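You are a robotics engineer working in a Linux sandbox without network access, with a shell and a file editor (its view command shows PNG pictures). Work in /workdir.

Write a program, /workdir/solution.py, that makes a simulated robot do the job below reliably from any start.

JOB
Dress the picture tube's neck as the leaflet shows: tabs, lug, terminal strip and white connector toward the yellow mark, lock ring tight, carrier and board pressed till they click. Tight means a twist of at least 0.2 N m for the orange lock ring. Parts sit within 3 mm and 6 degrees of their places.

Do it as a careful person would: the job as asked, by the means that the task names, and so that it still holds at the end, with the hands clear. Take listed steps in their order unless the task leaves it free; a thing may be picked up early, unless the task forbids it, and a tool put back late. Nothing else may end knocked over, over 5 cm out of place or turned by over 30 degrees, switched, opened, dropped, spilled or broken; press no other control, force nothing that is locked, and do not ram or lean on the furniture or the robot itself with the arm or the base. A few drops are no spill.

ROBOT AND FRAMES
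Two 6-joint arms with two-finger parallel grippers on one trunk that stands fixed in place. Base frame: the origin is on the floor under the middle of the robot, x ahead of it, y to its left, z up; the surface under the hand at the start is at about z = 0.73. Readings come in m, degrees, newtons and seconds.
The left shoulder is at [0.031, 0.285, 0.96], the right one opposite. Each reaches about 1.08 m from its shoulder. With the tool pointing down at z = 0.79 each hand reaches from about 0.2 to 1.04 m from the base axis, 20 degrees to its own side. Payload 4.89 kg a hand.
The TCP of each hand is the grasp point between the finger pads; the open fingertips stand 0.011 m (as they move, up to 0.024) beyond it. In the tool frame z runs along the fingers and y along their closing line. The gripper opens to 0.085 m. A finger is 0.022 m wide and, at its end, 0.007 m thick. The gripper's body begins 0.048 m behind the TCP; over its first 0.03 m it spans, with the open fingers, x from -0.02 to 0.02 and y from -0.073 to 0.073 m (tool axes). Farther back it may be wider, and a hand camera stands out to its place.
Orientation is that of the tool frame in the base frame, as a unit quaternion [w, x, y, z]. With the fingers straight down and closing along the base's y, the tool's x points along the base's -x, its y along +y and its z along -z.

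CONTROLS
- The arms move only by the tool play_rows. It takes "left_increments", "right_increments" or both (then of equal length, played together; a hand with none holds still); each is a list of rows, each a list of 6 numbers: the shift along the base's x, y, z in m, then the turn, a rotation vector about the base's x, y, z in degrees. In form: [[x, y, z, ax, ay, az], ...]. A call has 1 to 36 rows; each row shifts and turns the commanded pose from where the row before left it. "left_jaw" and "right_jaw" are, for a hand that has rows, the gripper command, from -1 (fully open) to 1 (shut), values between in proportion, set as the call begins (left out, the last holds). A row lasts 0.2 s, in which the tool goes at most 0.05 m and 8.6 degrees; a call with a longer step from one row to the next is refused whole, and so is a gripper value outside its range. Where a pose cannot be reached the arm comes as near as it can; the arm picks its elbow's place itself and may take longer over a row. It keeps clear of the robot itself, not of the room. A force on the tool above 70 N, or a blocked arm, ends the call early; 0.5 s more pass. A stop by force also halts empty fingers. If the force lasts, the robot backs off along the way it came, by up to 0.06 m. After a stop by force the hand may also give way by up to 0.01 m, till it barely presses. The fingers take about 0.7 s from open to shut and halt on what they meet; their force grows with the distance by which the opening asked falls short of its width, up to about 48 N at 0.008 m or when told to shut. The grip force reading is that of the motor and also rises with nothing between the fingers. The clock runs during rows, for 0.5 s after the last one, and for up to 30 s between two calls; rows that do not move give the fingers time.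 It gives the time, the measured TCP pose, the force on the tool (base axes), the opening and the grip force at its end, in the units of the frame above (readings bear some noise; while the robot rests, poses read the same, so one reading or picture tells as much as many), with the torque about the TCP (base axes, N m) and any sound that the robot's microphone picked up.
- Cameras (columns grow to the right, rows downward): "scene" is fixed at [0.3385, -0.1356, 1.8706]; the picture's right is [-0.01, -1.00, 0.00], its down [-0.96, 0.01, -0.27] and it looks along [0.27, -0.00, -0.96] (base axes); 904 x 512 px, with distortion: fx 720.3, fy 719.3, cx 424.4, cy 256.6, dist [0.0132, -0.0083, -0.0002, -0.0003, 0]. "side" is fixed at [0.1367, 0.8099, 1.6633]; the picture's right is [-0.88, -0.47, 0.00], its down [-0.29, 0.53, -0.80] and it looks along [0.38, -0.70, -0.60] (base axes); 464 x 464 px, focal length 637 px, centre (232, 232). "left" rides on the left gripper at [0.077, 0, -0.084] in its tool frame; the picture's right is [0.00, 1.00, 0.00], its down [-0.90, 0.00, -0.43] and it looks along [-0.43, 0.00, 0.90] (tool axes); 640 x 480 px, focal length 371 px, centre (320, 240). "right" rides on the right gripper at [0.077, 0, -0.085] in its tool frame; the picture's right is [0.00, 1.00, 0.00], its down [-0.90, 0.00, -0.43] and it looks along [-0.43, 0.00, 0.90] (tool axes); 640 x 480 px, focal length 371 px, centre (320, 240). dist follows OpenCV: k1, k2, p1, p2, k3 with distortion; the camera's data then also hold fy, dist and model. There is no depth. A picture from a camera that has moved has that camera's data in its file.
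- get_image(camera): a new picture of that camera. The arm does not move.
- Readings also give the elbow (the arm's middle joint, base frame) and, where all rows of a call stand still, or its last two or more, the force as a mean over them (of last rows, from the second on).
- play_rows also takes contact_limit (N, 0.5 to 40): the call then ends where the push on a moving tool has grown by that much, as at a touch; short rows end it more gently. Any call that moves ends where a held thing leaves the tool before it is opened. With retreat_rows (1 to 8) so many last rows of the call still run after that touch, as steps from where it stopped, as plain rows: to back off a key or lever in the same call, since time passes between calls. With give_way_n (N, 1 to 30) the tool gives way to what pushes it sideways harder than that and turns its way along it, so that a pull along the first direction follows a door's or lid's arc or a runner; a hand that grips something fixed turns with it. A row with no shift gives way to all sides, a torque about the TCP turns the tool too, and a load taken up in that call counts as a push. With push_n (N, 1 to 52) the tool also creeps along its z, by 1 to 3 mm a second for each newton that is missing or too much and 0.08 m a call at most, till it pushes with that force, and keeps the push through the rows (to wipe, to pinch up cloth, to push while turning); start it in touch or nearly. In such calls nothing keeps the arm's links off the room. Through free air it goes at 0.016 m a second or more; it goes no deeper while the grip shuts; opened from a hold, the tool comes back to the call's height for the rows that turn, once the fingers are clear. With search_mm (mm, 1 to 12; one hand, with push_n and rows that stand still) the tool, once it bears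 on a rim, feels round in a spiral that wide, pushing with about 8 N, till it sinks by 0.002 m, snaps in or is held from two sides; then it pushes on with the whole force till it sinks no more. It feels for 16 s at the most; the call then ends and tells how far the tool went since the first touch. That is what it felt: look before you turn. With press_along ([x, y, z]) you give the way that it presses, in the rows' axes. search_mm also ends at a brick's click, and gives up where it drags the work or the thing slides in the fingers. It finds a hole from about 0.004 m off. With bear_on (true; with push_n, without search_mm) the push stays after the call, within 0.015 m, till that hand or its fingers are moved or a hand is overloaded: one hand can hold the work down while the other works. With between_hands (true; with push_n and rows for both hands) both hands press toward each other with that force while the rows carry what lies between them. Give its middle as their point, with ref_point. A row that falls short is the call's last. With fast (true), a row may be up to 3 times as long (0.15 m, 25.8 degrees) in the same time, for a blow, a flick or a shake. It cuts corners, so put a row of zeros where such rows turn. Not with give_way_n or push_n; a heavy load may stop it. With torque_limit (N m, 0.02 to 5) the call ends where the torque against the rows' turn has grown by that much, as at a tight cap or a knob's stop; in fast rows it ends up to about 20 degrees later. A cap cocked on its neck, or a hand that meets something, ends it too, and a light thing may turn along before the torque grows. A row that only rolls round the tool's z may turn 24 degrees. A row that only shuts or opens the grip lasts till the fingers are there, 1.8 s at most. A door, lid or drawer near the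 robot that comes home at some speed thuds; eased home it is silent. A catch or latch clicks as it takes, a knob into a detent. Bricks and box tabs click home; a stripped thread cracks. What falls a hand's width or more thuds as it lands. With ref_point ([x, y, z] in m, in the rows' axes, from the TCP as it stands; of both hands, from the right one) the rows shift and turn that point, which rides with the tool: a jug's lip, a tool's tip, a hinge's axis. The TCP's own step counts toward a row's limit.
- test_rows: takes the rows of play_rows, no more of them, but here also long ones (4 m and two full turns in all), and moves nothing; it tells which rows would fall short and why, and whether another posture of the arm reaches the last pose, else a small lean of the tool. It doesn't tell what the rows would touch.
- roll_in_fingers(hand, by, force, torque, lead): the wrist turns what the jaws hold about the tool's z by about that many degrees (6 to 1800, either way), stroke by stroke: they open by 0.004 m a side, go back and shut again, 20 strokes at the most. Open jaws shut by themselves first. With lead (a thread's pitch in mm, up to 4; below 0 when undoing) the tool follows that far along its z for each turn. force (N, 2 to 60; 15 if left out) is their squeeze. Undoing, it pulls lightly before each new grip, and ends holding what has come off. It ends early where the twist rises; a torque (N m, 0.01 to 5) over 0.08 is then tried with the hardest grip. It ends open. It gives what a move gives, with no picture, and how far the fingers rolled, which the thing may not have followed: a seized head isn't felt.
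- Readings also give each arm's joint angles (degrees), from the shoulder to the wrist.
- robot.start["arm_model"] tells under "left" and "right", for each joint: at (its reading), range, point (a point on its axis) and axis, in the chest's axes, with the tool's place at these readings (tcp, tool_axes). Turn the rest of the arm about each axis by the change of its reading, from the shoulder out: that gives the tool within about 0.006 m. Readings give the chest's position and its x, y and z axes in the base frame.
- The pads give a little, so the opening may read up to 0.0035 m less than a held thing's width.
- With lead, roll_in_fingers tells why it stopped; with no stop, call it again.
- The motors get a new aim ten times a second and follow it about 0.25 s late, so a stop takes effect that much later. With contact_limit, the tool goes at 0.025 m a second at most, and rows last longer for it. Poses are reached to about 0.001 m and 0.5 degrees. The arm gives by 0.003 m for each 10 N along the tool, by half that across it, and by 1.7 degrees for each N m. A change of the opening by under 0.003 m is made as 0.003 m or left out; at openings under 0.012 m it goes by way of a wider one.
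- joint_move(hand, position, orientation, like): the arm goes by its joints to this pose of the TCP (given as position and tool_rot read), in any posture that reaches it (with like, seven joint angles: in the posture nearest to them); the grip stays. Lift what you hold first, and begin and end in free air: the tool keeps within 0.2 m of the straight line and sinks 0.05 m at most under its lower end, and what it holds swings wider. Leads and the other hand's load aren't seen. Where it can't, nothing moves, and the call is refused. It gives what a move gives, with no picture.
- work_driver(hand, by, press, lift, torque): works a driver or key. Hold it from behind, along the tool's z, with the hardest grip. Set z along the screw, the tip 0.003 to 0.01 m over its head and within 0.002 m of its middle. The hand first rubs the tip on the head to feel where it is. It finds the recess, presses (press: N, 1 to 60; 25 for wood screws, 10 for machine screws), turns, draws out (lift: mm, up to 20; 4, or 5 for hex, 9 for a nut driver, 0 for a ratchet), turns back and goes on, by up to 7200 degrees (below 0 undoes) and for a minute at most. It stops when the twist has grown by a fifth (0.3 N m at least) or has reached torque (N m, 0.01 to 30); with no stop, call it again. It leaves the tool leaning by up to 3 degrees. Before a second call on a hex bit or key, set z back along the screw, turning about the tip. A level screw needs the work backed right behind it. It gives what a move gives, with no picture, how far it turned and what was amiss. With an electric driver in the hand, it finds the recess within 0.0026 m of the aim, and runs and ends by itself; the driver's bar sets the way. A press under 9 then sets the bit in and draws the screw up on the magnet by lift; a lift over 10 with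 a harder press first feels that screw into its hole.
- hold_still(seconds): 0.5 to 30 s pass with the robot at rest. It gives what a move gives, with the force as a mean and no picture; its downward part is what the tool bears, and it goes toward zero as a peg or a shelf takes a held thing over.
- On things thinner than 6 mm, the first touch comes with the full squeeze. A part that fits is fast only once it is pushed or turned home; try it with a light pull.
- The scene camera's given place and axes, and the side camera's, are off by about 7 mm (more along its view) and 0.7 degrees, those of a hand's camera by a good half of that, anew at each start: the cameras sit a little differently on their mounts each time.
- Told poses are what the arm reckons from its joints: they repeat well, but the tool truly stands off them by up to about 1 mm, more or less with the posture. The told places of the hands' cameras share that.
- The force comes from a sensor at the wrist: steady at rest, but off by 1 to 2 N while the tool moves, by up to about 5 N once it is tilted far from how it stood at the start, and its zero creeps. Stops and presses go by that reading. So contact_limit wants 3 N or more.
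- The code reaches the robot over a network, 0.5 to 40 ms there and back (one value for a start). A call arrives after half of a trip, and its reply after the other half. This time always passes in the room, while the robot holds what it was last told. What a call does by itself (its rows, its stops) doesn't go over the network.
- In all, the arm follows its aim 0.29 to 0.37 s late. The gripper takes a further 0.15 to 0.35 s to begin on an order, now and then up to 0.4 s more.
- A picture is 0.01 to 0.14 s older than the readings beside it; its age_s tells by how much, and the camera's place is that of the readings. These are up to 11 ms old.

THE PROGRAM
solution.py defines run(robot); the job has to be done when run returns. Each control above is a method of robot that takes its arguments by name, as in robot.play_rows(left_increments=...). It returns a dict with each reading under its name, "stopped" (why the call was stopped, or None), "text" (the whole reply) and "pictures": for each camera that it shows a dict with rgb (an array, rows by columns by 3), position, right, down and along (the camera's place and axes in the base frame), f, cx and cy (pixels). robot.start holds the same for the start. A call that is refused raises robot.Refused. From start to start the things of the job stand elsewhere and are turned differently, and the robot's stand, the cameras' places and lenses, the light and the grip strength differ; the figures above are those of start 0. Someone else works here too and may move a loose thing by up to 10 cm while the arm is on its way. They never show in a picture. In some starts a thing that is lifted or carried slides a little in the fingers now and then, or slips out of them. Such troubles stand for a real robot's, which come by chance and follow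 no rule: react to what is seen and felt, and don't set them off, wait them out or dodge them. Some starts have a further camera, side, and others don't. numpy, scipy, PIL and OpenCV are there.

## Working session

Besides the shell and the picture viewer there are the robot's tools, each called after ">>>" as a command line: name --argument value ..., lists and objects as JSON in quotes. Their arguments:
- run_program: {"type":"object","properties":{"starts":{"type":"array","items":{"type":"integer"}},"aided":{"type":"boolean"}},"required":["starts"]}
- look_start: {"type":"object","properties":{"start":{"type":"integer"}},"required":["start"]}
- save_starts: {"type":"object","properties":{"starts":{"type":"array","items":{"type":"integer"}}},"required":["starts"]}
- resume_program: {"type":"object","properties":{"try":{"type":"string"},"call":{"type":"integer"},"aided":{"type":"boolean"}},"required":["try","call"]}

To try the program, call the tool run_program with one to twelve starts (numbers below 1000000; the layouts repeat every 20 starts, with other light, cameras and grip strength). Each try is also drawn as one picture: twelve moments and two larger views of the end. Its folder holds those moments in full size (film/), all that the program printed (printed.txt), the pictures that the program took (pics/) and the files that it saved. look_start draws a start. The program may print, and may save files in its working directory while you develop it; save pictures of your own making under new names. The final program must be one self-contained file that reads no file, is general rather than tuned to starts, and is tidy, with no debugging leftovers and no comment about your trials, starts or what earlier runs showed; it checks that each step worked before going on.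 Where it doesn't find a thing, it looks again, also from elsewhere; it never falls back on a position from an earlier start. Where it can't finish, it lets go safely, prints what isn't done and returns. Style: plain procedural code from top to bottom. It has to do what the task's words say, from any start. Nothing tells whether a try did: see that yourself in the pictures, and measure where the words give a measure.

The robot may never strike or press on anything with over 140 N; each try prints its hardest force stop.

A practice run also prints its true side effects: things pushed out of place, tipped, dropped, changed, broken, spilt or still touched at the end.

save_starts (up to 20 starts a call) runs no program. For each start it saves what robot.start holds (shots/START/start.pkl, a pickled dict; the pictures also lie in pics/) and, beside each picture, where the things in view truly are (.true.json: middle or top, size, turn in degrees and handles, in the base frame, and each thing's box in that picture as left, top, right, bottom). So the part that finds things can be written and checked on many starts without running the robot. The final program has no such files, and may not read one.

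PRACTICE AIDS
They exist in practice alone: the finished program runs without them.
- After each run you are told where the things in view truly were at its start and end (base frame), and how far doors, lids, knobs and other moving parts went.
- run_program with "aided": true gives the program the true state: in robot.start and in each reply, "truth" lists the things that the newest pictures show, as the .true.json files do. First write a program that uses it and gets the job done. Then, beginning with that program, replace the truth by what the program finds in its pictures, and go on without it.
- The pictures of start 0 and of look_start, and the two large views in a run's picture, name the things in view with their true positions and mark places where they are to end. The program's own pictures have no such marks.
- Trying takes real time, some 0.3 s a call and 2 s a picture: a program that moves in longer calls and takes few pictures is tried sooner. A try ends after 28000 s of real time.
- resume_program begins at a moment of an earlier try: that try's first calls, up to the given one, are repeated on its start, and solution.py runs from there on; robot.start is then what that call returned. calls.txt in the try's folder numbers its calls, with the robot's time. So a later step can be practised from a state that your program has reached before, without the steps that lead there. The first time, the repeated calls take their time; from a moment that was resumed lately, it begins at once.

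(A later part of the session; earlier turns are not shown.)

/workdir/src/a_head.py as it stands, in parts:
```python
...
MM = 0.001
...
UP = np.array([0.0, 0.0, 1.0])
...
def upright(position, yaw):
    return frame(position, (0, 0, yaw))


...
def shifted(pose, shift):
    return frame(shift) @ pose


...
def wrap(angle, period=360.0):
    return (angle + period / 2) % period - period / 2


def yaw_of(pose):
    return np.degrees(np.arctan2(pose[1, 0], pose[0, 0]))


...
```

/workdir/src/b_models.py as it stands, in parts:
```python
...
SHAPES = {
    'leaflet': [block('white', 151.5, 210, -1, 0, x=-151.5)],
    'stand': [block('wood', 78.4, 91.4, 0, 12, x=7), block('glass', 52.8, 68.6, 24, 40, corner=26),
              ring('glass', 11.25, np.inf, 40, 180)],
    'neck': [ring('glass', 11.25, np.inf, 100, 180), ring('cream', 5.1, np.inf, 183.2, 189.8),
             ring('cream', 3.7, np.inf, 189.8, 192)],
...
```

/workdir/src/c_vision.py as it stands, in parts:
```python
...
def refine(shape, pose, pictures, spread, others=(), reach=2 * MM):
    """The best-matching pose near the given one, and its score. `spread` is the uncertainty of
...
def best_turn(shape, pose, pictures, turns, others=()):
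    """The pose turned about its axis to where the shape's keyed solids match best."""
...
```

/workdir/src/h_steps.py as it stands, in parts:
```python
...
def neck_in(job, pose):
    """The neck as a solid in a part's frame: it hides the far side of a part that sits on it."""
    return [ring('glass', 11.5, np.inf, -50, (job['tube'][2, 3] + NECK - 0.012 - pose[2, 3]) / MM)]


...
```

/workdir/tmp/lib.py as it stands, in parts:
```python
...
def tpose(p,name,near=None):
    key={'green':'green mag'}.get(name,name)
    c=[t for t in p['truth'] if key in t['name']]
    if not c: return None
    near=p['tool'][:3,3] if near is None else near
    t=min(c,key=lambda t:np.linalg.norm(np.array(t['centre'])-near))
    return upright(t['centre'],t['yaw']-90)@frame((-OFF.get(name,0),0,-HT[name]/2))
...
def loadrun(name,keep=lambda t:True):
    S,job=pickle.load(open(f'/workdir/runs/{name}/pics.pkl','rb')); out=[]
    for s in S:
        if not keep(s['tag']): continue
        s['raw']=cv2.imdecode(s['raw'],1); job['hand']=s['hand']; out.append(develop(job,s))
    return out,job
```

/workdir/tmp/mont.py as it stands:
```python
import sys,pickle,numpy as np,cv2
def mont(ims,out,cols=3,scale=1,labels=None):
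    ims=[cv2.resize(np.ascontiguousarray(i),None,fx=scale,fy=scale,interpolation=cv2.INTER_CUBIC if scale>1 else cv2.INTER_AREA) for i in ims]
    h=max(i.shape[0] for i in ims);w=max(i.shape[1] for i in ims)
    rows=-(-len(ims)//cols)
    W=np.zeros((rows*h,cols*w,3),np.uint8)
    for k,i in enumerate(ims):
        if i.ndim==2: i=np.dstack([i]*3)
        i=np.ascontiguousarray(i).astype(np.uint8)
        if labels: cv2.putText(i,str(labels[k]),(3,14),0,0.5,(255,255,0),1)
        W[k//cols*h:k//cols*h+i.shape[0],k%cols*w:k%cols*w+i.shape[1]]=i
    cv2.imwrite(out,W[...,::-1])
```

```bash
cd /workdir && cat > tmp/t_turn.py <<'E'
exec(open('/workdir/tmp/lib.py').read())
def A(shape,pose,pictures,others):
    body = [solid for solid in shape if solid is shape[0] or not solid['keyed']]
    seen = refine(body, pose, pictures, [0, 0, MM, 0, 0, 1], others, MM)[0]
    seen = best_turn(shape, seen, pictures, range(-36, 37, 12), others)
    return refine(shape, seen, pictures, [0.3 * MM, 0.3 * MM, 0.3 * MM, 0, 0, 1], others, 0.5 * MM)[0]
def B(shape,pose,pictures,others):
    fits=[refine(shape,best_turn(shape, shifted(pose,dz*MM*UP), pictures, range(-24, 25, 12), others),pictures,[.4*MM,.4*MM,0,0,0,1],others,.5*MM) for dz in (-3,-1,1)]
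    return max(fits,key=lambda f:f[1])[0]
def C(shape,pose,pictures,others):
    seen=best_turn(shape, pose, pictures, range(-24, 25, 12), others)
    return refine(shape,seen,pictures,[.5*MM,.5*MM,0,0,0,1.5],others,MM)[0]
rng=np.random.default_rng(1); R={}
for r in sorted(glob.glob('/workdir/runs/020_*'))+['018_start3','018_start7','018_start11']:
    P,job=loadrun(r.split('/')[-1],lambda t:'measure_turn' in t and t.split()[0]==sys.argv[1])
    for p in P:
        n=sys.argv[1]; T=tpose(p,n)
        if T is None: continue
        g=shifted(T,rng.normal(size=3)*MM*[.4,.4,1.2])@upright((0,0,0),rng.uniform(-13,13))
        for f in (A,B,C):
            s=f(SHAPES[n],g,[p],neck_in(job,g))
            k='end' if 'dress/measure' in p['tag'] else 'high' if T[2,3]>.92 else 'low'
            R.setdefault((k,f.__name__),[]).append(wrap(yaw_of(s)-yaw_of(T)))
for k in sorted(R): print(sys.argv[1],k,' '.join('%.1f'%x for x in R[k]))
E
(python tmp/t_turn.py yoke > tmp/o1 & python tmp/t_turn.py band > tmp/o2; wait); cat tmp/o1 tmp/o2
```

```text
yoke ('end', 'A') 0.4 0.6 0.9 -0.3 -0.9 0.0 0.3 -0.5 1.0 1.0 -0.8
yoke ('end', 'B') 0.3 0.5 0.8 -0.1 0.1 -0.2 0.1 -0.2 0.7 0.8 -0.3
yoke ('end', 'C') 0.6 -18.5 0.9 -0.1 0.1 -0.1 -0.0 -0.3 0.8 0.8 0.9
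yoke ('high', 'A') 0.1 -0.1 0.6 0.3 0.2 -35.6 0.2 -0.5 0.1 0.5 0.3 0.3
yoke ('high', 'B') 0.2 -0.2 0.6 0.4 0.2 0.1 0.2 -0.5 0.2 0.6 0.3 0.3
yoke ('high', 'C') 0.7 -0.2 0.4 0.1 0.1 0.1 0.2 -0.5 0.1 0.7 0.1 0.2
yoke ('low', 'A') 0.6 -0.3 -0.7 0.6 -0.0 0.1 0.4 0.7 0.1 -0.2 0.3 0.8 -0.1 -0.4 -35.8
yoke ('low', 'B') 0.6 -0.4 -35.2 0.4 0.2 -0.0 0.4 0.5 -0.2 -0.3 0.3 0.9 -0.1 -0.3 0.3
yoke ('low', 'C') 0.6 -0.3 -35.9 0.5 -0.0 0.3 0.6 0.3 -0.6 -0.3 0.5 0.7 -0.1 -0.3 0.5
band ('end', 'A') 0.4 0.0 -0.7 0.1 -1.2 2.1 0.3 -0.7 -0.2 -0.6 3.4
band ('end', 'B') 0.9 -3.7 0.9 0.1 -1.6 2.8 1.9 -1.3 -0.0 -0.8 -0.8
band ('end', 'C') 0.8 -3.4 1.5 0.1 -1.6 2.2 1.9 -0.7 -0.2 1.5 -0.6
band ('high', 'A') 0.9 0.1 0.7 0.5 -0.4 0.4 1.3 0.2 0.6 -0.3 -0.3 0.8 -0.1 1.6
band ('high', 'B') 0.7 0.5 -0.0 0.2 -0.4 0.2 1.0 -0.7 -0.3 -0.3 -0.7 0.8 -0.1 1.5
band ('high', 'C') 1.0 0.1 -0.2 1.4 -0.5 0.7 0.7 -0.7 0.4 -0.4 -0.2 0.7 0.1 0.8
band ('low', 'A') 27.9 0.7 0.0 0.2 0.6 0.8 -0.5 -0.4 -0.2 -0.7 29.7
band ('low', 'B') 1.1 0.9 0.2 0.3 0.6 1.0 0.6 -0.7 -0.5 -0.1 1.8
band ('low', 'C') 1.4 0.4 -0.0 -0.4 0.7 1.4 0.8 -0.6 0.5 0.1 1.0
```

```bash
cd /workdir; cat mk.sh; wc -l src/*.py dev/*.py; cat src/a_head.py src/b_models.py
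```

```text
#!/bin/bash
cd /workdir
if [ "$1" = final ]; then cat src/[a-y]_*.py | grep -v '#D$' > solution.py; else cat src/[a-y]_*.py dev/devtools.py $1 > solution.py; fi
python -c "import solution" && wc -l solution.py
   73 src/a_head.py
   77 src/b_models.py
  177 src/c_vision.py
   29 src/d_hand.py
  141 src/e_motion.py
  149 src/f_scene.py
  156 src/g_plan.py
  582 src/h_steps.py
   36 dev/base.py
   50 dev/base2.py
   60 dev/devtools.py
   27 dev/exp1.py
   18 dev/exp2.py
   61 dev/exp3.py
   25 dev/exp4.py
    6 dev/x.py
 1667 total
"""Dress a picture tube's neck: coil, yoke, clamp band, carrier, ring stack, lock ring and neck board.

Poses are 4 x 4 frames in the base frame. A part's frame lies at the middle of its underside, with
its x axis toward the tab, lug, strip or connector. The tube's x axis points at the yellow mark.
"""
import cv2
import numpy as np
from scipy.optimize import least_squares
from scipy.spatial import cKDTree
from scipy.spatial.transform import Rotation

MM = 0.001
TABLE = 0.73
UP = np.array([0.0, 0.0, 1.0])
STILL = np.zeros(6)
WIDE = 0.085            # full opening of the jaws
WRIST = 0.242           # from the TCP back to the middle of the wrist
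PALM = 0.046            # how far a thing may reach up between the fingers, past the TCP
FOREARM = 0.172         # room that the right forearm needs between the wrist and the bench's edge at the wall
YAWS = (-130, 140)      # the wrist's safe range
FOUND = 0.3             # belief from which a part counts as seen


# ---------------------------------------------------------------- frames

def frame(position=(0, 0, 0), turn=(0, 0, 0)):
    """The frame at a position, turned by a rotation vector in degrees."""
    result = np.eye(4)
    result[:3, :3] = Rotation.from_rotvec(turn, degrees=True).as_matrix()
    result[:3, 3] = position
    return result


def upright(position, yaw):
    return frame(position, (0, 0, yaw))


def tool(position, yaw=0.0, tilt=0.0, roll=0.0):
    """A tool pose with the fingers down; at yaw 0 the camera is on the robot's side."""
    return upright(position, yaw) @ frame(turn=(0, -tilt, 0)) @ frame(turn=(roll, 0, 0)) @ frame(turn=(0, 180, 0))


def shifted(pose, shift):
    return frame(shift) @ pose


def turned(pose, turn, pivot):
    return frame(pivot, turn) @ frame(-np.asarray(pivot)) @ pose


def apply(pose, points):
    return np.asarray(points) @ pose[:3, :3].T + pose[:3, 3]


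def wrap(angle, period=360.0):
    return (angle + period / 2) % period - period / 2


def yaw_of(pose):
    return np.degrees(np.arctan2(pose[1, 0], pose[0, 0]))


def tool_yaw(pose):
    return np.degrees(np.arctan2(-pose[0, 1] - pose[1, 0], pose[1, 1] - pose[0, 0]))


def lean_of(pose):
    return np.degrees(np.arccos(np.clip(pose[2, 2], -1, 1)))


def unit(vectors):
    return vectors / np.linalg.norm(vectors, axis=-1, keepdims=True)


# ---------------------------------------------------------------- what the things look like

# Ranges of hue (degrees), saturation and brightness, after white balance.
COLOURS = {
    'red': ((-6, 8), (0.5, 1), (0.12, 1)),
    'orange': ((20, 28), (0.68, 1), (0.15, 1)),
    'copper': ((15, 28), (0.48, 1), (0.3, 1)),
    'wood': ((29, 39), (0.3, 0.55), (0.2, 1)),
    'yellow': ((44, 53), (0.6, 1), (0.3, 1)),
    'cream': ((46, 62), (0.11, 0.28), (0.3, 1)),
    'green': ((126, 147), (0.4, 1), (0.14, 1)),
    'lacquer': ((126, 152), (0.18, 1), (0.14, 1)),
    'mat': ((128, 160), (0.16, 0.32), (0.18, 1)),
    'blue': ((214, 230), (0.45, 1), (0.12, 1)),
    'white': ((-180, 180), (0, 0.07), (0.42, 1)),
    'steel': ((-180, 180), (0, 0.14), (0.33, 1)),
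    'black': ((-180, 180), (0, 1), (0, 0.16)),
    'glass': ((-180, 180), (0, 0.12), (0, 0.3)),
}


def block(colour, half_x, half_y, low, high, x=0.0, y=0.0, corner=0.3, wall=np.inf):
    """An upright prism over a rounded rectangle, hollow if it has a wall. Sizes are given in mm."""
    return dict(colour=colour, half=MM * np.array([half_x, half_y]), middle=MM * np.array([x, y]),
                low=MM * low, high=MM * high, corner=MM * corner, wall=MM * wall,
                keyed=not (half_x == half_y == corner and x == y == 0))


def ring(colour, radius, wall, low, high):
    return block(colour, radius, radius, low, high, corner=radius, wall=wall)


def magnet(colour):
    return [ring(colour, 20.4, 6.1, 0.7, 4.3), block(colour, 7, 3.8, 1, 4, x=26.8)]


SHAPES = {
    'leaflet': [block('white', 151.5, 210, -1, 0, x=-151.5)],
    'stand': [block('wood', 78.4, 91.4, 0, 12, x=7), block('glass', 52.8, 68.6, 24, 40, corner=26),
              ring('glass', 11.25, np.inf, 40, 180)],
    'neck': [ring('glass', 11.25, np.inf, 100, 180), ring('cream', 5.1, np.inf, 183.2, 189.8),
             ring('cream', 3.7, np.inf, 189.8, 192)],
    'coil': [block('black', 54, 68.4, 4.5, 5.5, corner=32.6, wall=9.8),
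             block('yellow', 4.9, 6, 6, 7, x=49.2), block('yellow', 4.9, 6, 6, 7, x=-49.2)],
    'yoke': [ring('cream', 21, 8, 31.5, 34.2), ring('cream', 13.25, 1.8, 27, 44.3), ring('cream', 29, 3, 0.5, 3.3),
             ring('black', 25, 3, 13, 23.5), ring('copper', 22.6, 3, 23.5, 31.5),
             block('copper', 2, 11, 12, 29.3, x=27.2)],
    'band': [ring('steel', 16.4, 2.4, 7, 7.6), block('steel', 4, 2.8, 6.3, 6.9, x=19.4),
             block('steel', 1.1, 8.1, 4.6, 5.4, x=20.3)],
    'carrier': [ring('black', 19.9, 6.9, 0.3, 2), ring('black', 13.2, 1.9, 2, 37.7)],
    'red': magnet('red'),
    'green': magnet('green'),
    'blue': magnet('blue'),
    'spacer': [ring('white', 19, 4.5, 1, 4.8)],
    'lock': [ring('orange', 21.5, 7.4, 0.6, 9.6)],
    'board': [block('lacquer', 24, 24, 12.8, 13.8), block('white', 3.5, 10, 13.8, 20.8, x=18.7)],
}

FUNNEL = [block('glass', half_x, half_y, high - 7, high, corner=22)
          for half_x, half_y, high in ((39.5, 52.5, 49), (37, 49, 56), (34, 45, 63), (31, 40, 69), (27, 31, 76), (22, 22, 82))]
BARE_TUBE = SHAPES['stand'][:2] + FUNNEL + [ring('glass', 11.5, np.inf, 80, 192)]
BARE_TUBE += [block('steel', 8, 8, 12, 34, x=x, y=y, corner=6) for x in (-58, 58) for y in (-73, 73)]
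DRESSING = [ring('black', 34, np.inf, 80, 204)]
PEG = [ring('wood', 16, np.inf, 8, 22), ring('wood', 12, np.inf, 22, 30)]

# The leaflet's order, with the height of each part's seat over the table.
STEPS = [('coil', 0.042), ('yoke', 0.081), ('band', 0.115), ('carrier', 0.126), ('red', 0.1295), ('spacer', 0.1345),
         ('green', 0.1395), ('spacer', 0.1445), ('blue', 0.1495), ('lock', 0.1545), ('board', 0.182)]
NECK = 0.192
PITCH = 0.0015
TIGHT = 0.4             # N m, well over the 0.2 that is asked for
# Where the fingers hold a part: its width there, and the fingertips' height over its underside, deep and shallow.
GRIPS = {'coil': (0.011,), 'yoke': (0.0265, 0.0365), 'band': (0.0325, 0.002), 'carrier': (0.027, 0.006),
         'red': (0.041, -0.0005, 0.0015), 'green': (0.041, -0.0005, 0.0015), 'blue': (0.041, -0.0005, 0.0015),
         'spacer': (0.039, -0.0005, 0.0015), 'lock': (0.044, 0.002), 'board': (0.048, 0.003, 0.0092)}
MAGNETS = ('red', 'green', 'blue')
```

```bash
cd /workdir; cat src/c_vision.py src/d_hand.py src/e_motion.py
```

```text
# ---------------------------------------------------------------- fitting shapes to pictures

def project(picture, points):
    local = apply(np.linalg.inv(picture['camera']), points)
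    return picture['f'] * local[..., :2] / np.maximum(local[..., 2:], 0.005) + picture['centre']


def on_level(picture, pixels, height):
    """Where the rays through the pixels meet a level plane."""
    pixels = (np.asarray(pixels, float) - picture['centre']) / picture['f']
    rays = np.concatenate([pixels, np.ones_like(pixels[..., :1])], -1) @ picture['camera'][:3, :3].T
    eye = picture['camera'][:3, 3]
    return eye + rays * (height - eye[2]) / np.minimum(rays[..., 2:], -0.05)


def likeness(picture, colour):
    """How well each pixel matches a colour, from 0 to 1."""
    if colour not in picture:
        hue, saturation, brightness = cv2.split(cv2.cvtColor(np.nan_to_num(np.exp(picture['tone']) - 0.1), cv2.COLOR_RGB2HSV))
        hues, saturations, brightnesses = COLOURS[colour]
        miss = np.maximum(np.abs(wrap(hue - sum(hues) / 2)) - (hues[1] - hues[0]) / 2, 0) / 8
        miss += np.abs(saturation - np.clip(saturation, *saturations)) / 0.1
        miss += np.abs(np.log(np.clip(brightness, 0.01, 1) / np.clip(brightness, 0.01, None).clip(*brightnesses))) / 0.45
        if colour == 'lacquer':     # glare pales the board to the mat's green, but it stays the more colourful
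            chroma = np.log(saturation * brightness + 0.005)
            mat = np.median(np.r_[chroma[likeness(picture, 'mat') > 0.5], -2.5])
            miss += np.clip(np.minimum((mat + 0.45 - chroma) / 0.3, (0.45 - saturation) / 0.1), 0, 1)
        picture[colour] = np.uint8(255 * np.clip(1 - miss, 0, 1) * picture['free'])
    return picture[colour] / np.float32(255)


def outline(solid, inset, spacing):
    """Evenly spaced points round a solid's cross-section, with their outward normals."""
    angles = (np.arange(129) + 0.5) * np.pi / 64
    normals = np.stack([np.cos(angles), np.sin(angles)], 1)
    points = solid['middle'] + np.sign(normals) * (solid['half'] - solid['corner']) + (solid['corner'] - inset) * normals
    way = np.r_[0, np.cumsum(np.linalg.norm(np.diff(points, axis=0), axis=1))]
    count = int(np.clip(way[-1] / spacing, 8, 96))
    stops = (np.arange(count) + 0.5) * way[-1] / count
    sampled = np.stack([np.interp(stops, way, column) for column in np.c_[points, normals].T], 1)
    return sampled[:, :2], unit(sampled[:, 2:])


def inside(solid, points):
    beyond = np.abs(points[..., :2] - solid['middle']) - solid['half'] + solid['corner']
    depth = solid['corner'] - np.hypot(*np.moveaxis(np.maximum(beyond, 0), -1, 0)) - np.minimum(beyond.max(-1), 0)
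    return (depth > 0) & (depth < solid['wall'])


def crossed(solid, starts, eye, toward_eye):
    """Whether the lines of sight through the points pass through a solid in front of or behind them."""
    levels = np.linspace(solid['low'], solid['high'], int(np.clip((solid['high'] - solid['low']) / MM, 3, 20)))
    share = (levels - starts[:, 2:]) / (eye[2] - starts[:, 2:])
    hits = inside(solid, starts[:, None] + share[..., None] * (eye - starts)[:, None])
    return (hits & ((share > 0) == toward_eye)).any(1)


def visible_edges(shape, eye, others=()):
    """Samples of a shape's edges as seen from the eye: a row holds the point, its outward normal, the
    room on the inner side, the number of its solid, and whether another colour lies beyond it."""
    rows = []
    for number, solid in enumerate(shape):
        room = min(solid['wall'] / 2, solid['half'].min())
        for inset, sign in [(0.0, 1)] + [(solid['wall'], -1)] * bool(np.isfinite(solid['wall'])):
            points, normals = outline(solid, inset, (1.0 if solid['keyed'] else 2.0) * MM)
            ones = np.ones(len(points))
            facing = sign * np.sum((eye[:2] - points) * normals, 1) > 0
            for level, seen in ((solid['high'], facing | (eye[2] > solid['high'])),
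                                (solid['low'], facing | (eye[2] < solid['low']))):
                rows.append(np.c_[points, level * ones, sign * normals, 0 * ones, room * ones, number * ones, ones][seen])
    rows = np.concatenate(rows)
    starts = rows[:, :3] + 0.05 * MM * (rows[:, 3:6] + np.sign(eye[2] - rows[:, 2:3]) * UP)
    hidden = np.any([crossed(solid, starts, eye, True) for solid in [*shape, *others]], 0)
    rows = rows[~hidden]
    starts = rows[:, :3] + 0.4 * MM * rows[:, 3:6] + 0.05 * MM * np.sign(eye[2] - rows[:, 2:3]) * UP
    colours = np.array([solid['colour'] for solid in shape])[rows[:, 7].astype(int)]
    for solid in sorted(shape, key=lambda solid: -abs(solid['high'] - eye[2])):
        behind = crossed(solid, starts, eye, False)
        rows[behind, 8] = colours[behind] != solid['colour']
    return rows


def layers(picture, shape):
    """The picture's likeness to each colour of a shape, stacked one below the other, and each solid's layer."""
    colours = tuple(sorted({solid['colour'] for solid in shape}))
    if picture.get('stacked') != colours:
        picture['stack'] = np.concatenate([likeness(picture, colour) for colour in colours])
        picture['stacked'] = colours
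    return picture['stack'], np.array([colours.index(solid['colour']) for solid in shape])


def sight(shape, pose, pictures, others=()):
    """Pairs each picture with the edges that it should show."""
    return [(picture, visible_edges(shape, apply(np.linalg.inv(pose), picture['camera'][:3, 3]), others))
            for picture in pictures]


def varied(pose, changes):
    """The pose after each change: a shift, then two tilts and a turn about the pose's own axes, in degrees."""
    result = np.tile(pose, (len(changes), 1, 1))
    tilts = Rotation.from_rotvec(changes[:, 3:] * [1, 1, 0], degrees=True).as_matrix()
    turns = Rotation.from_rotvec(changes[:, 3:] * UP, degrees=True).as_matrix()
    result[:, :3, :3] = pose[:3, :3] @ tilts @ turns
    result[:, :3, 3] += changes[:, :3]
    return result


def match(shape, pose, changes, views, reach, weights=(1.0, 0.5)):
    """How well the pictures bear out the shape's edges after each change, judged `reach` to either side.
    The weights are those of any contrast across an edge and of the right colour ending there."""
    total = np.zeros(len(changes))
    poses = {True: varied(pose, changes), False: varied(pose, changes * [1, 1, 1, 1, 1, 0])}
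    for picture, edges in views:
        stack, layer = layers(picture, shape)
        height, width = picture['free'].shape
        step = max(reach, 0.9 * np.linalg.norm(pose[:3, 3] - picture['camera'][:3, 3]) / picture['f'])
        keyed = np.array([solid['keyed'] for solid in shape])[edges[:, 7].astype(int)]
        for turning in set(keyed):
            rows = edges[keyed == turning]
            points = np.r_[rows[:, :3] - np.minimum(step, rows[:, 6:7]) * rows[:, 3:6], rows[:, :3] + step * rows[:, 3:6]]
            to_camera = (np.linalg.inv(picture['camera']) @ poses[turning])[:, :3].astype(np.float32)
            x, y, z = np.moveaxis(to_camera @ np.c_[points, np.ones(len(points))].T.astype(np.float32), 1, 0)
            scale = np.float32(picture['f']) / np.maximum(z, 0.005)
            across = np.clip(x * scale + np.float32(picture['centre'][0]), 0, width - 1)
            down = np.clip(y * scale + np.float32(picture['centre'][1]), 0, height - 1)
            tones = cv2.remap(picture['tone'], across, down, cv2.INTER_LINEAR)
            down += np.tile(height * layer[rows[:, 7].astype(int)], 2).astype(np.float32)
            ending = np.subtract(*np.hsplit(cv2.remap(stack, across, down, cv2.INTER_LINEAR), 2))
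            jump = np.subtract(*np.hsplit(tones, 2))
            contrast = np.sqrt(jump[..., 0] ** 2 + jump[..., 1] ** 2 + jump[..., 2] ** 2)
            total += np.nansum(weights[0] * contrast / (contrast + 0.5) + weights[1] * ending * rows[:, 8], 1) / len(edges)
    return total / len(views)


def refine(shape, pose, pictures, spread, others=(), reach=2 * MM):
    """The best-matching pose near the given one, and its score. `spread` is the uncertainty of
    x, y, z (m) and of the two tilts and the turn (degrees); zero holds a value fixed."""
    random = np.random.default_rng(0)
    spread = np.array(spread, float)
    while True:
        views = sight(shape, pose, pictures, others)
        best, scatter = np.zeros(6), np.diag(spread)
        for _ in range(5):
            changes = best + np.r_[np.zeros((1, 6)), random.normal(size=(120, len(scatter))) @ scatter]
            scores = match(shape, pose, changes, views, reach)
            elite = changes[np.argsort(-scores)[:14]]
            best, scatter = elite[0], (elite - elite[0]) / 4.2
        pose = varied(pose, best[None])[0]
        if reach < 0.3 * MM:
            return pose, scores.max()
        spread = np.minimum(spread, reach * np.array([0.7, 0.7, 0.7, 1500, 1500, 1500]))
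        reach /= 2


def best_turn(shape, pose, pictures, turns, others=()):
    """The pose turned about its axis to where the shape's keyed solids match best."""
    keyed = [solid for solid in shape if solid['keyed']]
    if not keyed:
        return pose
    others = [solid for solid in shape if not solid['keyed']] + list(others)
    changes = np.zeros((7, 6))
    changes[:, 5] = np.linspace(-6, 6, 7)
    results = []
    for turn in turns:
        trial = pose @ upright((0, 0, 0), turn)
        scores = match(keyed, trial, changes, sight(keyed, trial, pictures, others), 0.8 * MM)
        results.append((scores.max(), varied(trial, changes)[scores.argmax()]))
    return max(results, key=lambda result: result[0])[1]


def belief(shape, pose, pictures, others=()):
    """From 0 to 1: how surely the shape is there. Both its edges and its colours have to be seen."""
    views = sight(shape, pose, pictures, others)
    edges, colours = (match(shape, pose, STILL[None], views, MM, weights)[0] for weights in ((1, 0), (0, 1)))
    return float(np.sqrt(edges * max(colours, 0) / np.mean([rows[:, 8].mean() for _, rows in views])))


# ---------------------------------------------------------------- the hand's shape

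def overhang(opening):
    """How far the fingertips stand beyond the TCP."""
    return float(np.interp(opening, [0.01, 0.028, 0.042, 0.055, 0.07, 0.085],
                           [0.0244, 0.0237, 0.0222, 0.020, 0.0163, 0.011]))


def finger_balls(opening):
    """Balls (x, y, z, radius) in the tool frame that fill the fingers and their links."""
    tip, face = overhang(opening) / MM, opening / 2 / MM
    knuckle = np.array([55 + face / 6, -63.5 - face * 0.55])
    joint = np.array([face + 25.5, tip - 51])
    balls = [(x, face + 3.5, tip - rise, 3.7) for x in (-7.5, -2.5, 2.5, 7.5) for rise in np.arange(3.5, 40, 4)]
    for start, end, half_width in ((np.array([face + 8, tip - 30]), joint, 7), (joint, knuckle, 7),
                                   (np.array([face + 7.5, tip - 44.5]), np.array([13, -77]), 13)):
        balls += [(x, *point, 7.5) for x in (-half_width, 0, half_width) for point in np.linspace(start, end, 7)]
    balls = MM * np.array(balls)
    return np.r_[balls, balls * [1, -1, 1, 1]]


def hand_balls(opening):
    """Balls that fill the whole hand: fingers, palm, body, wrist, camera and cable box."""
    rest = [(x, y, -63, 15) for x in (-5, 5) for y in (-22, 0, 22)]
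    rest += [(0, 0, z, 43) for z in (-108, -135, -165, -200)]
    rest += [(0, 0, -242, 62), (84, 0, -97, 24), (55, 0, -110, 14), (-52, 0, -120, 20)]
    return np.r_[finger_balls(opening), MM * np.array(rest)]


# ---------------------------------------------------------------- moving

def reading(job, name):
    return np.array(job['reply'][job['hand'] + '_' + name])


def tcp(job):
    turn = Rotation.from_quat(np.roll(reading(job, 'tool_rot'), -1)).as_rotvec(degrees=True)
    return frame(reading(job, 'position'), turn)


def play(job, rows, opening=None, **limits):
    """Plays rows with the working hand and tells why they stopped early, if they did."""
    if opening is not None:
        limits[job['hand'] + '_jaw'] = float(np.clip(1 - 2 * opening / WIDE, -1, 1))
    for first in range(0, len(rows), 36):
        limits[job['hand'] + '_increments'] = np.array(rows[first:first + 36], float).tolist()
        job['reply'] = job['robot'].play_rows(**limits)
        heard = str(job['reply'].get('heard'))
        job['clicks'] += heard.count('snap') - heard.count('pop')
        if job['reply']['stopped']:
            break
    return job['reply']['stopped']


def path(start, goal, pace=0.045):
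    """Poses along a straight move, on which the wrist never turns through its stop."""
    yaws = np.array([tool_yaw(start), tool_yaw(goal)])
    leans = [Rotation.from_matrix((upright((0, 0, 0), -yaw) @ pose)[:3, :3]) for yaw, pose in zip(yaws, (start, goal))]
    swing = (leans[1] * leans[0].inv()).as_rotvec(degrees=True)
    shift = goal[:3, 3] - start[:3, 3]
    count = 1 + int(max(np.linalg.norm(shift) / pace, (abs(yaws[1] - yaws[0]) + np.linalg.norm(swing)) / 8))
    first = frame(turn=leans[0].as_rotvec(degrees=True))
    return [upright(start[:3, 3] + share * shift, yaws @ [1 - share, share]) @ frame(turn=share * swing) @ first
            for share in np.linspace(0, 1, count + 1)]


def rows_along(poses):
    return [np.r_[after[:3, 3] - before[:3, 3],
                  Rotation.from_matrix(after[:3, :3] @ before[:3, :3].T).as_rotvec(degrees=True)]
            for before, after in zip(poses, poses[1:])]


def move(job, goal, pace=0.045, opening=None, **limits):
    return play(job, rows_along(path(tcp(job), goal, pace)) + [STILL], opening, **limits)


def glide(job, shift, pace=0.01, **limits):
    """Moves the aim by a shift, which keeps a fine alignment across it."""
    count = 1 + int(np.linalg.norm(shift) / pace)
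    return play(job, [np.r_[shift, 0, 0, 0] / count] * count + [STILL], **limits)


def twist(job, angle, pace, pitch=0.0, **limits):
    """Rolls the hand about its own axis, counter-clockwise as seen from above, following a thread's pitch."""
    count = 1 + int(abs(angle) / (pace + 0.01))
    row = np.r_[pitch / 360 * UP, -tcp(job)[:3, 2]] * angle / count
    return play(job, [row] * count + [STILL], **limits)


def set_jaws(job, opening):
    play(job, [STILL] * 5, opening)


def align(job, goal):
    """Brings the TCP closely over the goal. The last bit is made with the wrist, whose steps are finer."""
    for _ in range(6):
        pose = tcp(job)
        miss = (goal[:3, 3] - pose[:3, 3]) * [1, 1, 0]
        if np.linalg.norm(miss) < 0.3 * MM:
            break
        swing = np.degrees(np.cross(miss, UP) / WRIST) * (np.linalg.norm(miss) < 0.8 * MM)
        play(job, [np.r_[miss, swing], STILL])


# ---------------------------------------------------------------- the hand's camera

def develop(job, shot):
    """Adds what follows from the camera's calibration: its true place, true colours and the fingers' mask."""
    mount, gain = job['cameras'].get(job['hand'], (np.eye(4), None))
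    gain = white_gain([shot]) if gain is None else gain
    picture = dict(shot, camera=shot['camera'] @ mount)
    picture['tone'] = np.log(cv2.GaussianBlur((shot['raw'] * gain / 255).astype(np.float32), (0, 0), 0.6) + 0.1)
    free = np.zeros(shot['raw'].shape[:2], np.uint8)
    free[2:-2, 2:-2] = 1
    balls = finger_balls(shot['opening'])
    middles = apply(shot['tool'], balls[:, :3])
    radii = 1.1 * balls[:, 3] * shot['f'] / apply(np.linalg.inv(picture['camera']), middles)[:, 2]
    for pixel, radius in zip(project(picture, middles), radii):
        cv2.circle(free, (round(pixel[0]), round(pixel[1])), round(radius), 0, -1)
    picture['free'] = free > 0
    picture['tone'][free == 0] = np.nan
    return picture


def shoot(job):
    image = job['robot'].get_image(camera=job['hand'])['pictures'][job['hand']]
    camera = frame(image['position'])
    camera[:3, :3] = Rotation.from_matrix(np.array([image['right'], image['down'], image['along']]).T).as_matrix()
    return dict(raw=np.array(image['rgb']), camera=camera, f=image['f'], centre=np.array([image['cx'], image['cy']]) - 0.5,
                tool=tcp(job), opening=reading(job, 'gripper_width'))


def look(job):
    return develop(job, shoot(job))


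def white_gain(shots):
    """Channel gains that make the palest things in view, above all the leaflet, neutral."""
    pixels = np.concatenate([shot['raw'][::2, ::2].reshape(-1, 3) for shot in shots])
    pixels = pixels[pixels.max(1) < 250]
    white = np.median(pixels[pixels.min(1) >= np.percentile(pixels.min(1), 96)], 0)
    return white.mean() / white


def calibrate(job, shots):
    """Finds how the camera really sits on its mount: rays to the same spot from different poses must meet."""
    sift = cv2.SIFT_create(1500)
    features = [sift.detectAndCompute(cv2.cvtColor(shot['raw'], cv2.COLOR_RGB2GRAY), None) for shot in shots]
    pairs = np.array([(one, other, *features[one][0][best.queryIdx].pt, *features[other][0][best.trainIdx].pt)
                      for one in range(len(shots)) for other in range(one)
                      for best, second in cv2.BFMatcher().knnMatch(features[one][1], features[other][1], k=2)
                      if best.distance < 0.7 * second.distance])
    pairs = pairs[np.abs(pairs[:, 2:4] - pairs[:, 4:]).sum(1) > 6]
    told = np.array([shot['camera'] for shot in shots])

    def misses(mount):
        cameras = (told @ frame(MM * mount[:3], mount[3:]))[pairs[:, :2].astype(int)]
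        local = (pairs[:, 2:].reshape(-1, 2, 2) - 0.25 - shots[0]['centre']) / shots[0]['f']
        rays = unit(np.einsum('npij,npj->npi', cameras[..., :3, :3], np.dstack([local, np.ones((len(pairs), 2))])))
        planes = np.cross((cameras[:, 1, :3, 3] - cameras[:, 0, :3, 3])[:, None], rays)
        return shots[0]['f'] * np.sum(planes[:, 0] * rays[:, 1], 1) / np.linalg.norm(planes, axis=(1, 2))

    mount = np.zeros(6)
    pairs = pairs[np.abs(misses(mount)) < 20]
    for scale in (3, 1, 0.4):
        mount = least_squares(misses, mount, loss='cauchy', f_scale=scale).x
    job['cameras'][job['hand']] = frame(MM * mount[:3], mount[3:]), white_gain(shots)
    return np.sum(np.abs(misses(mount)) < 0.7) > 150
```

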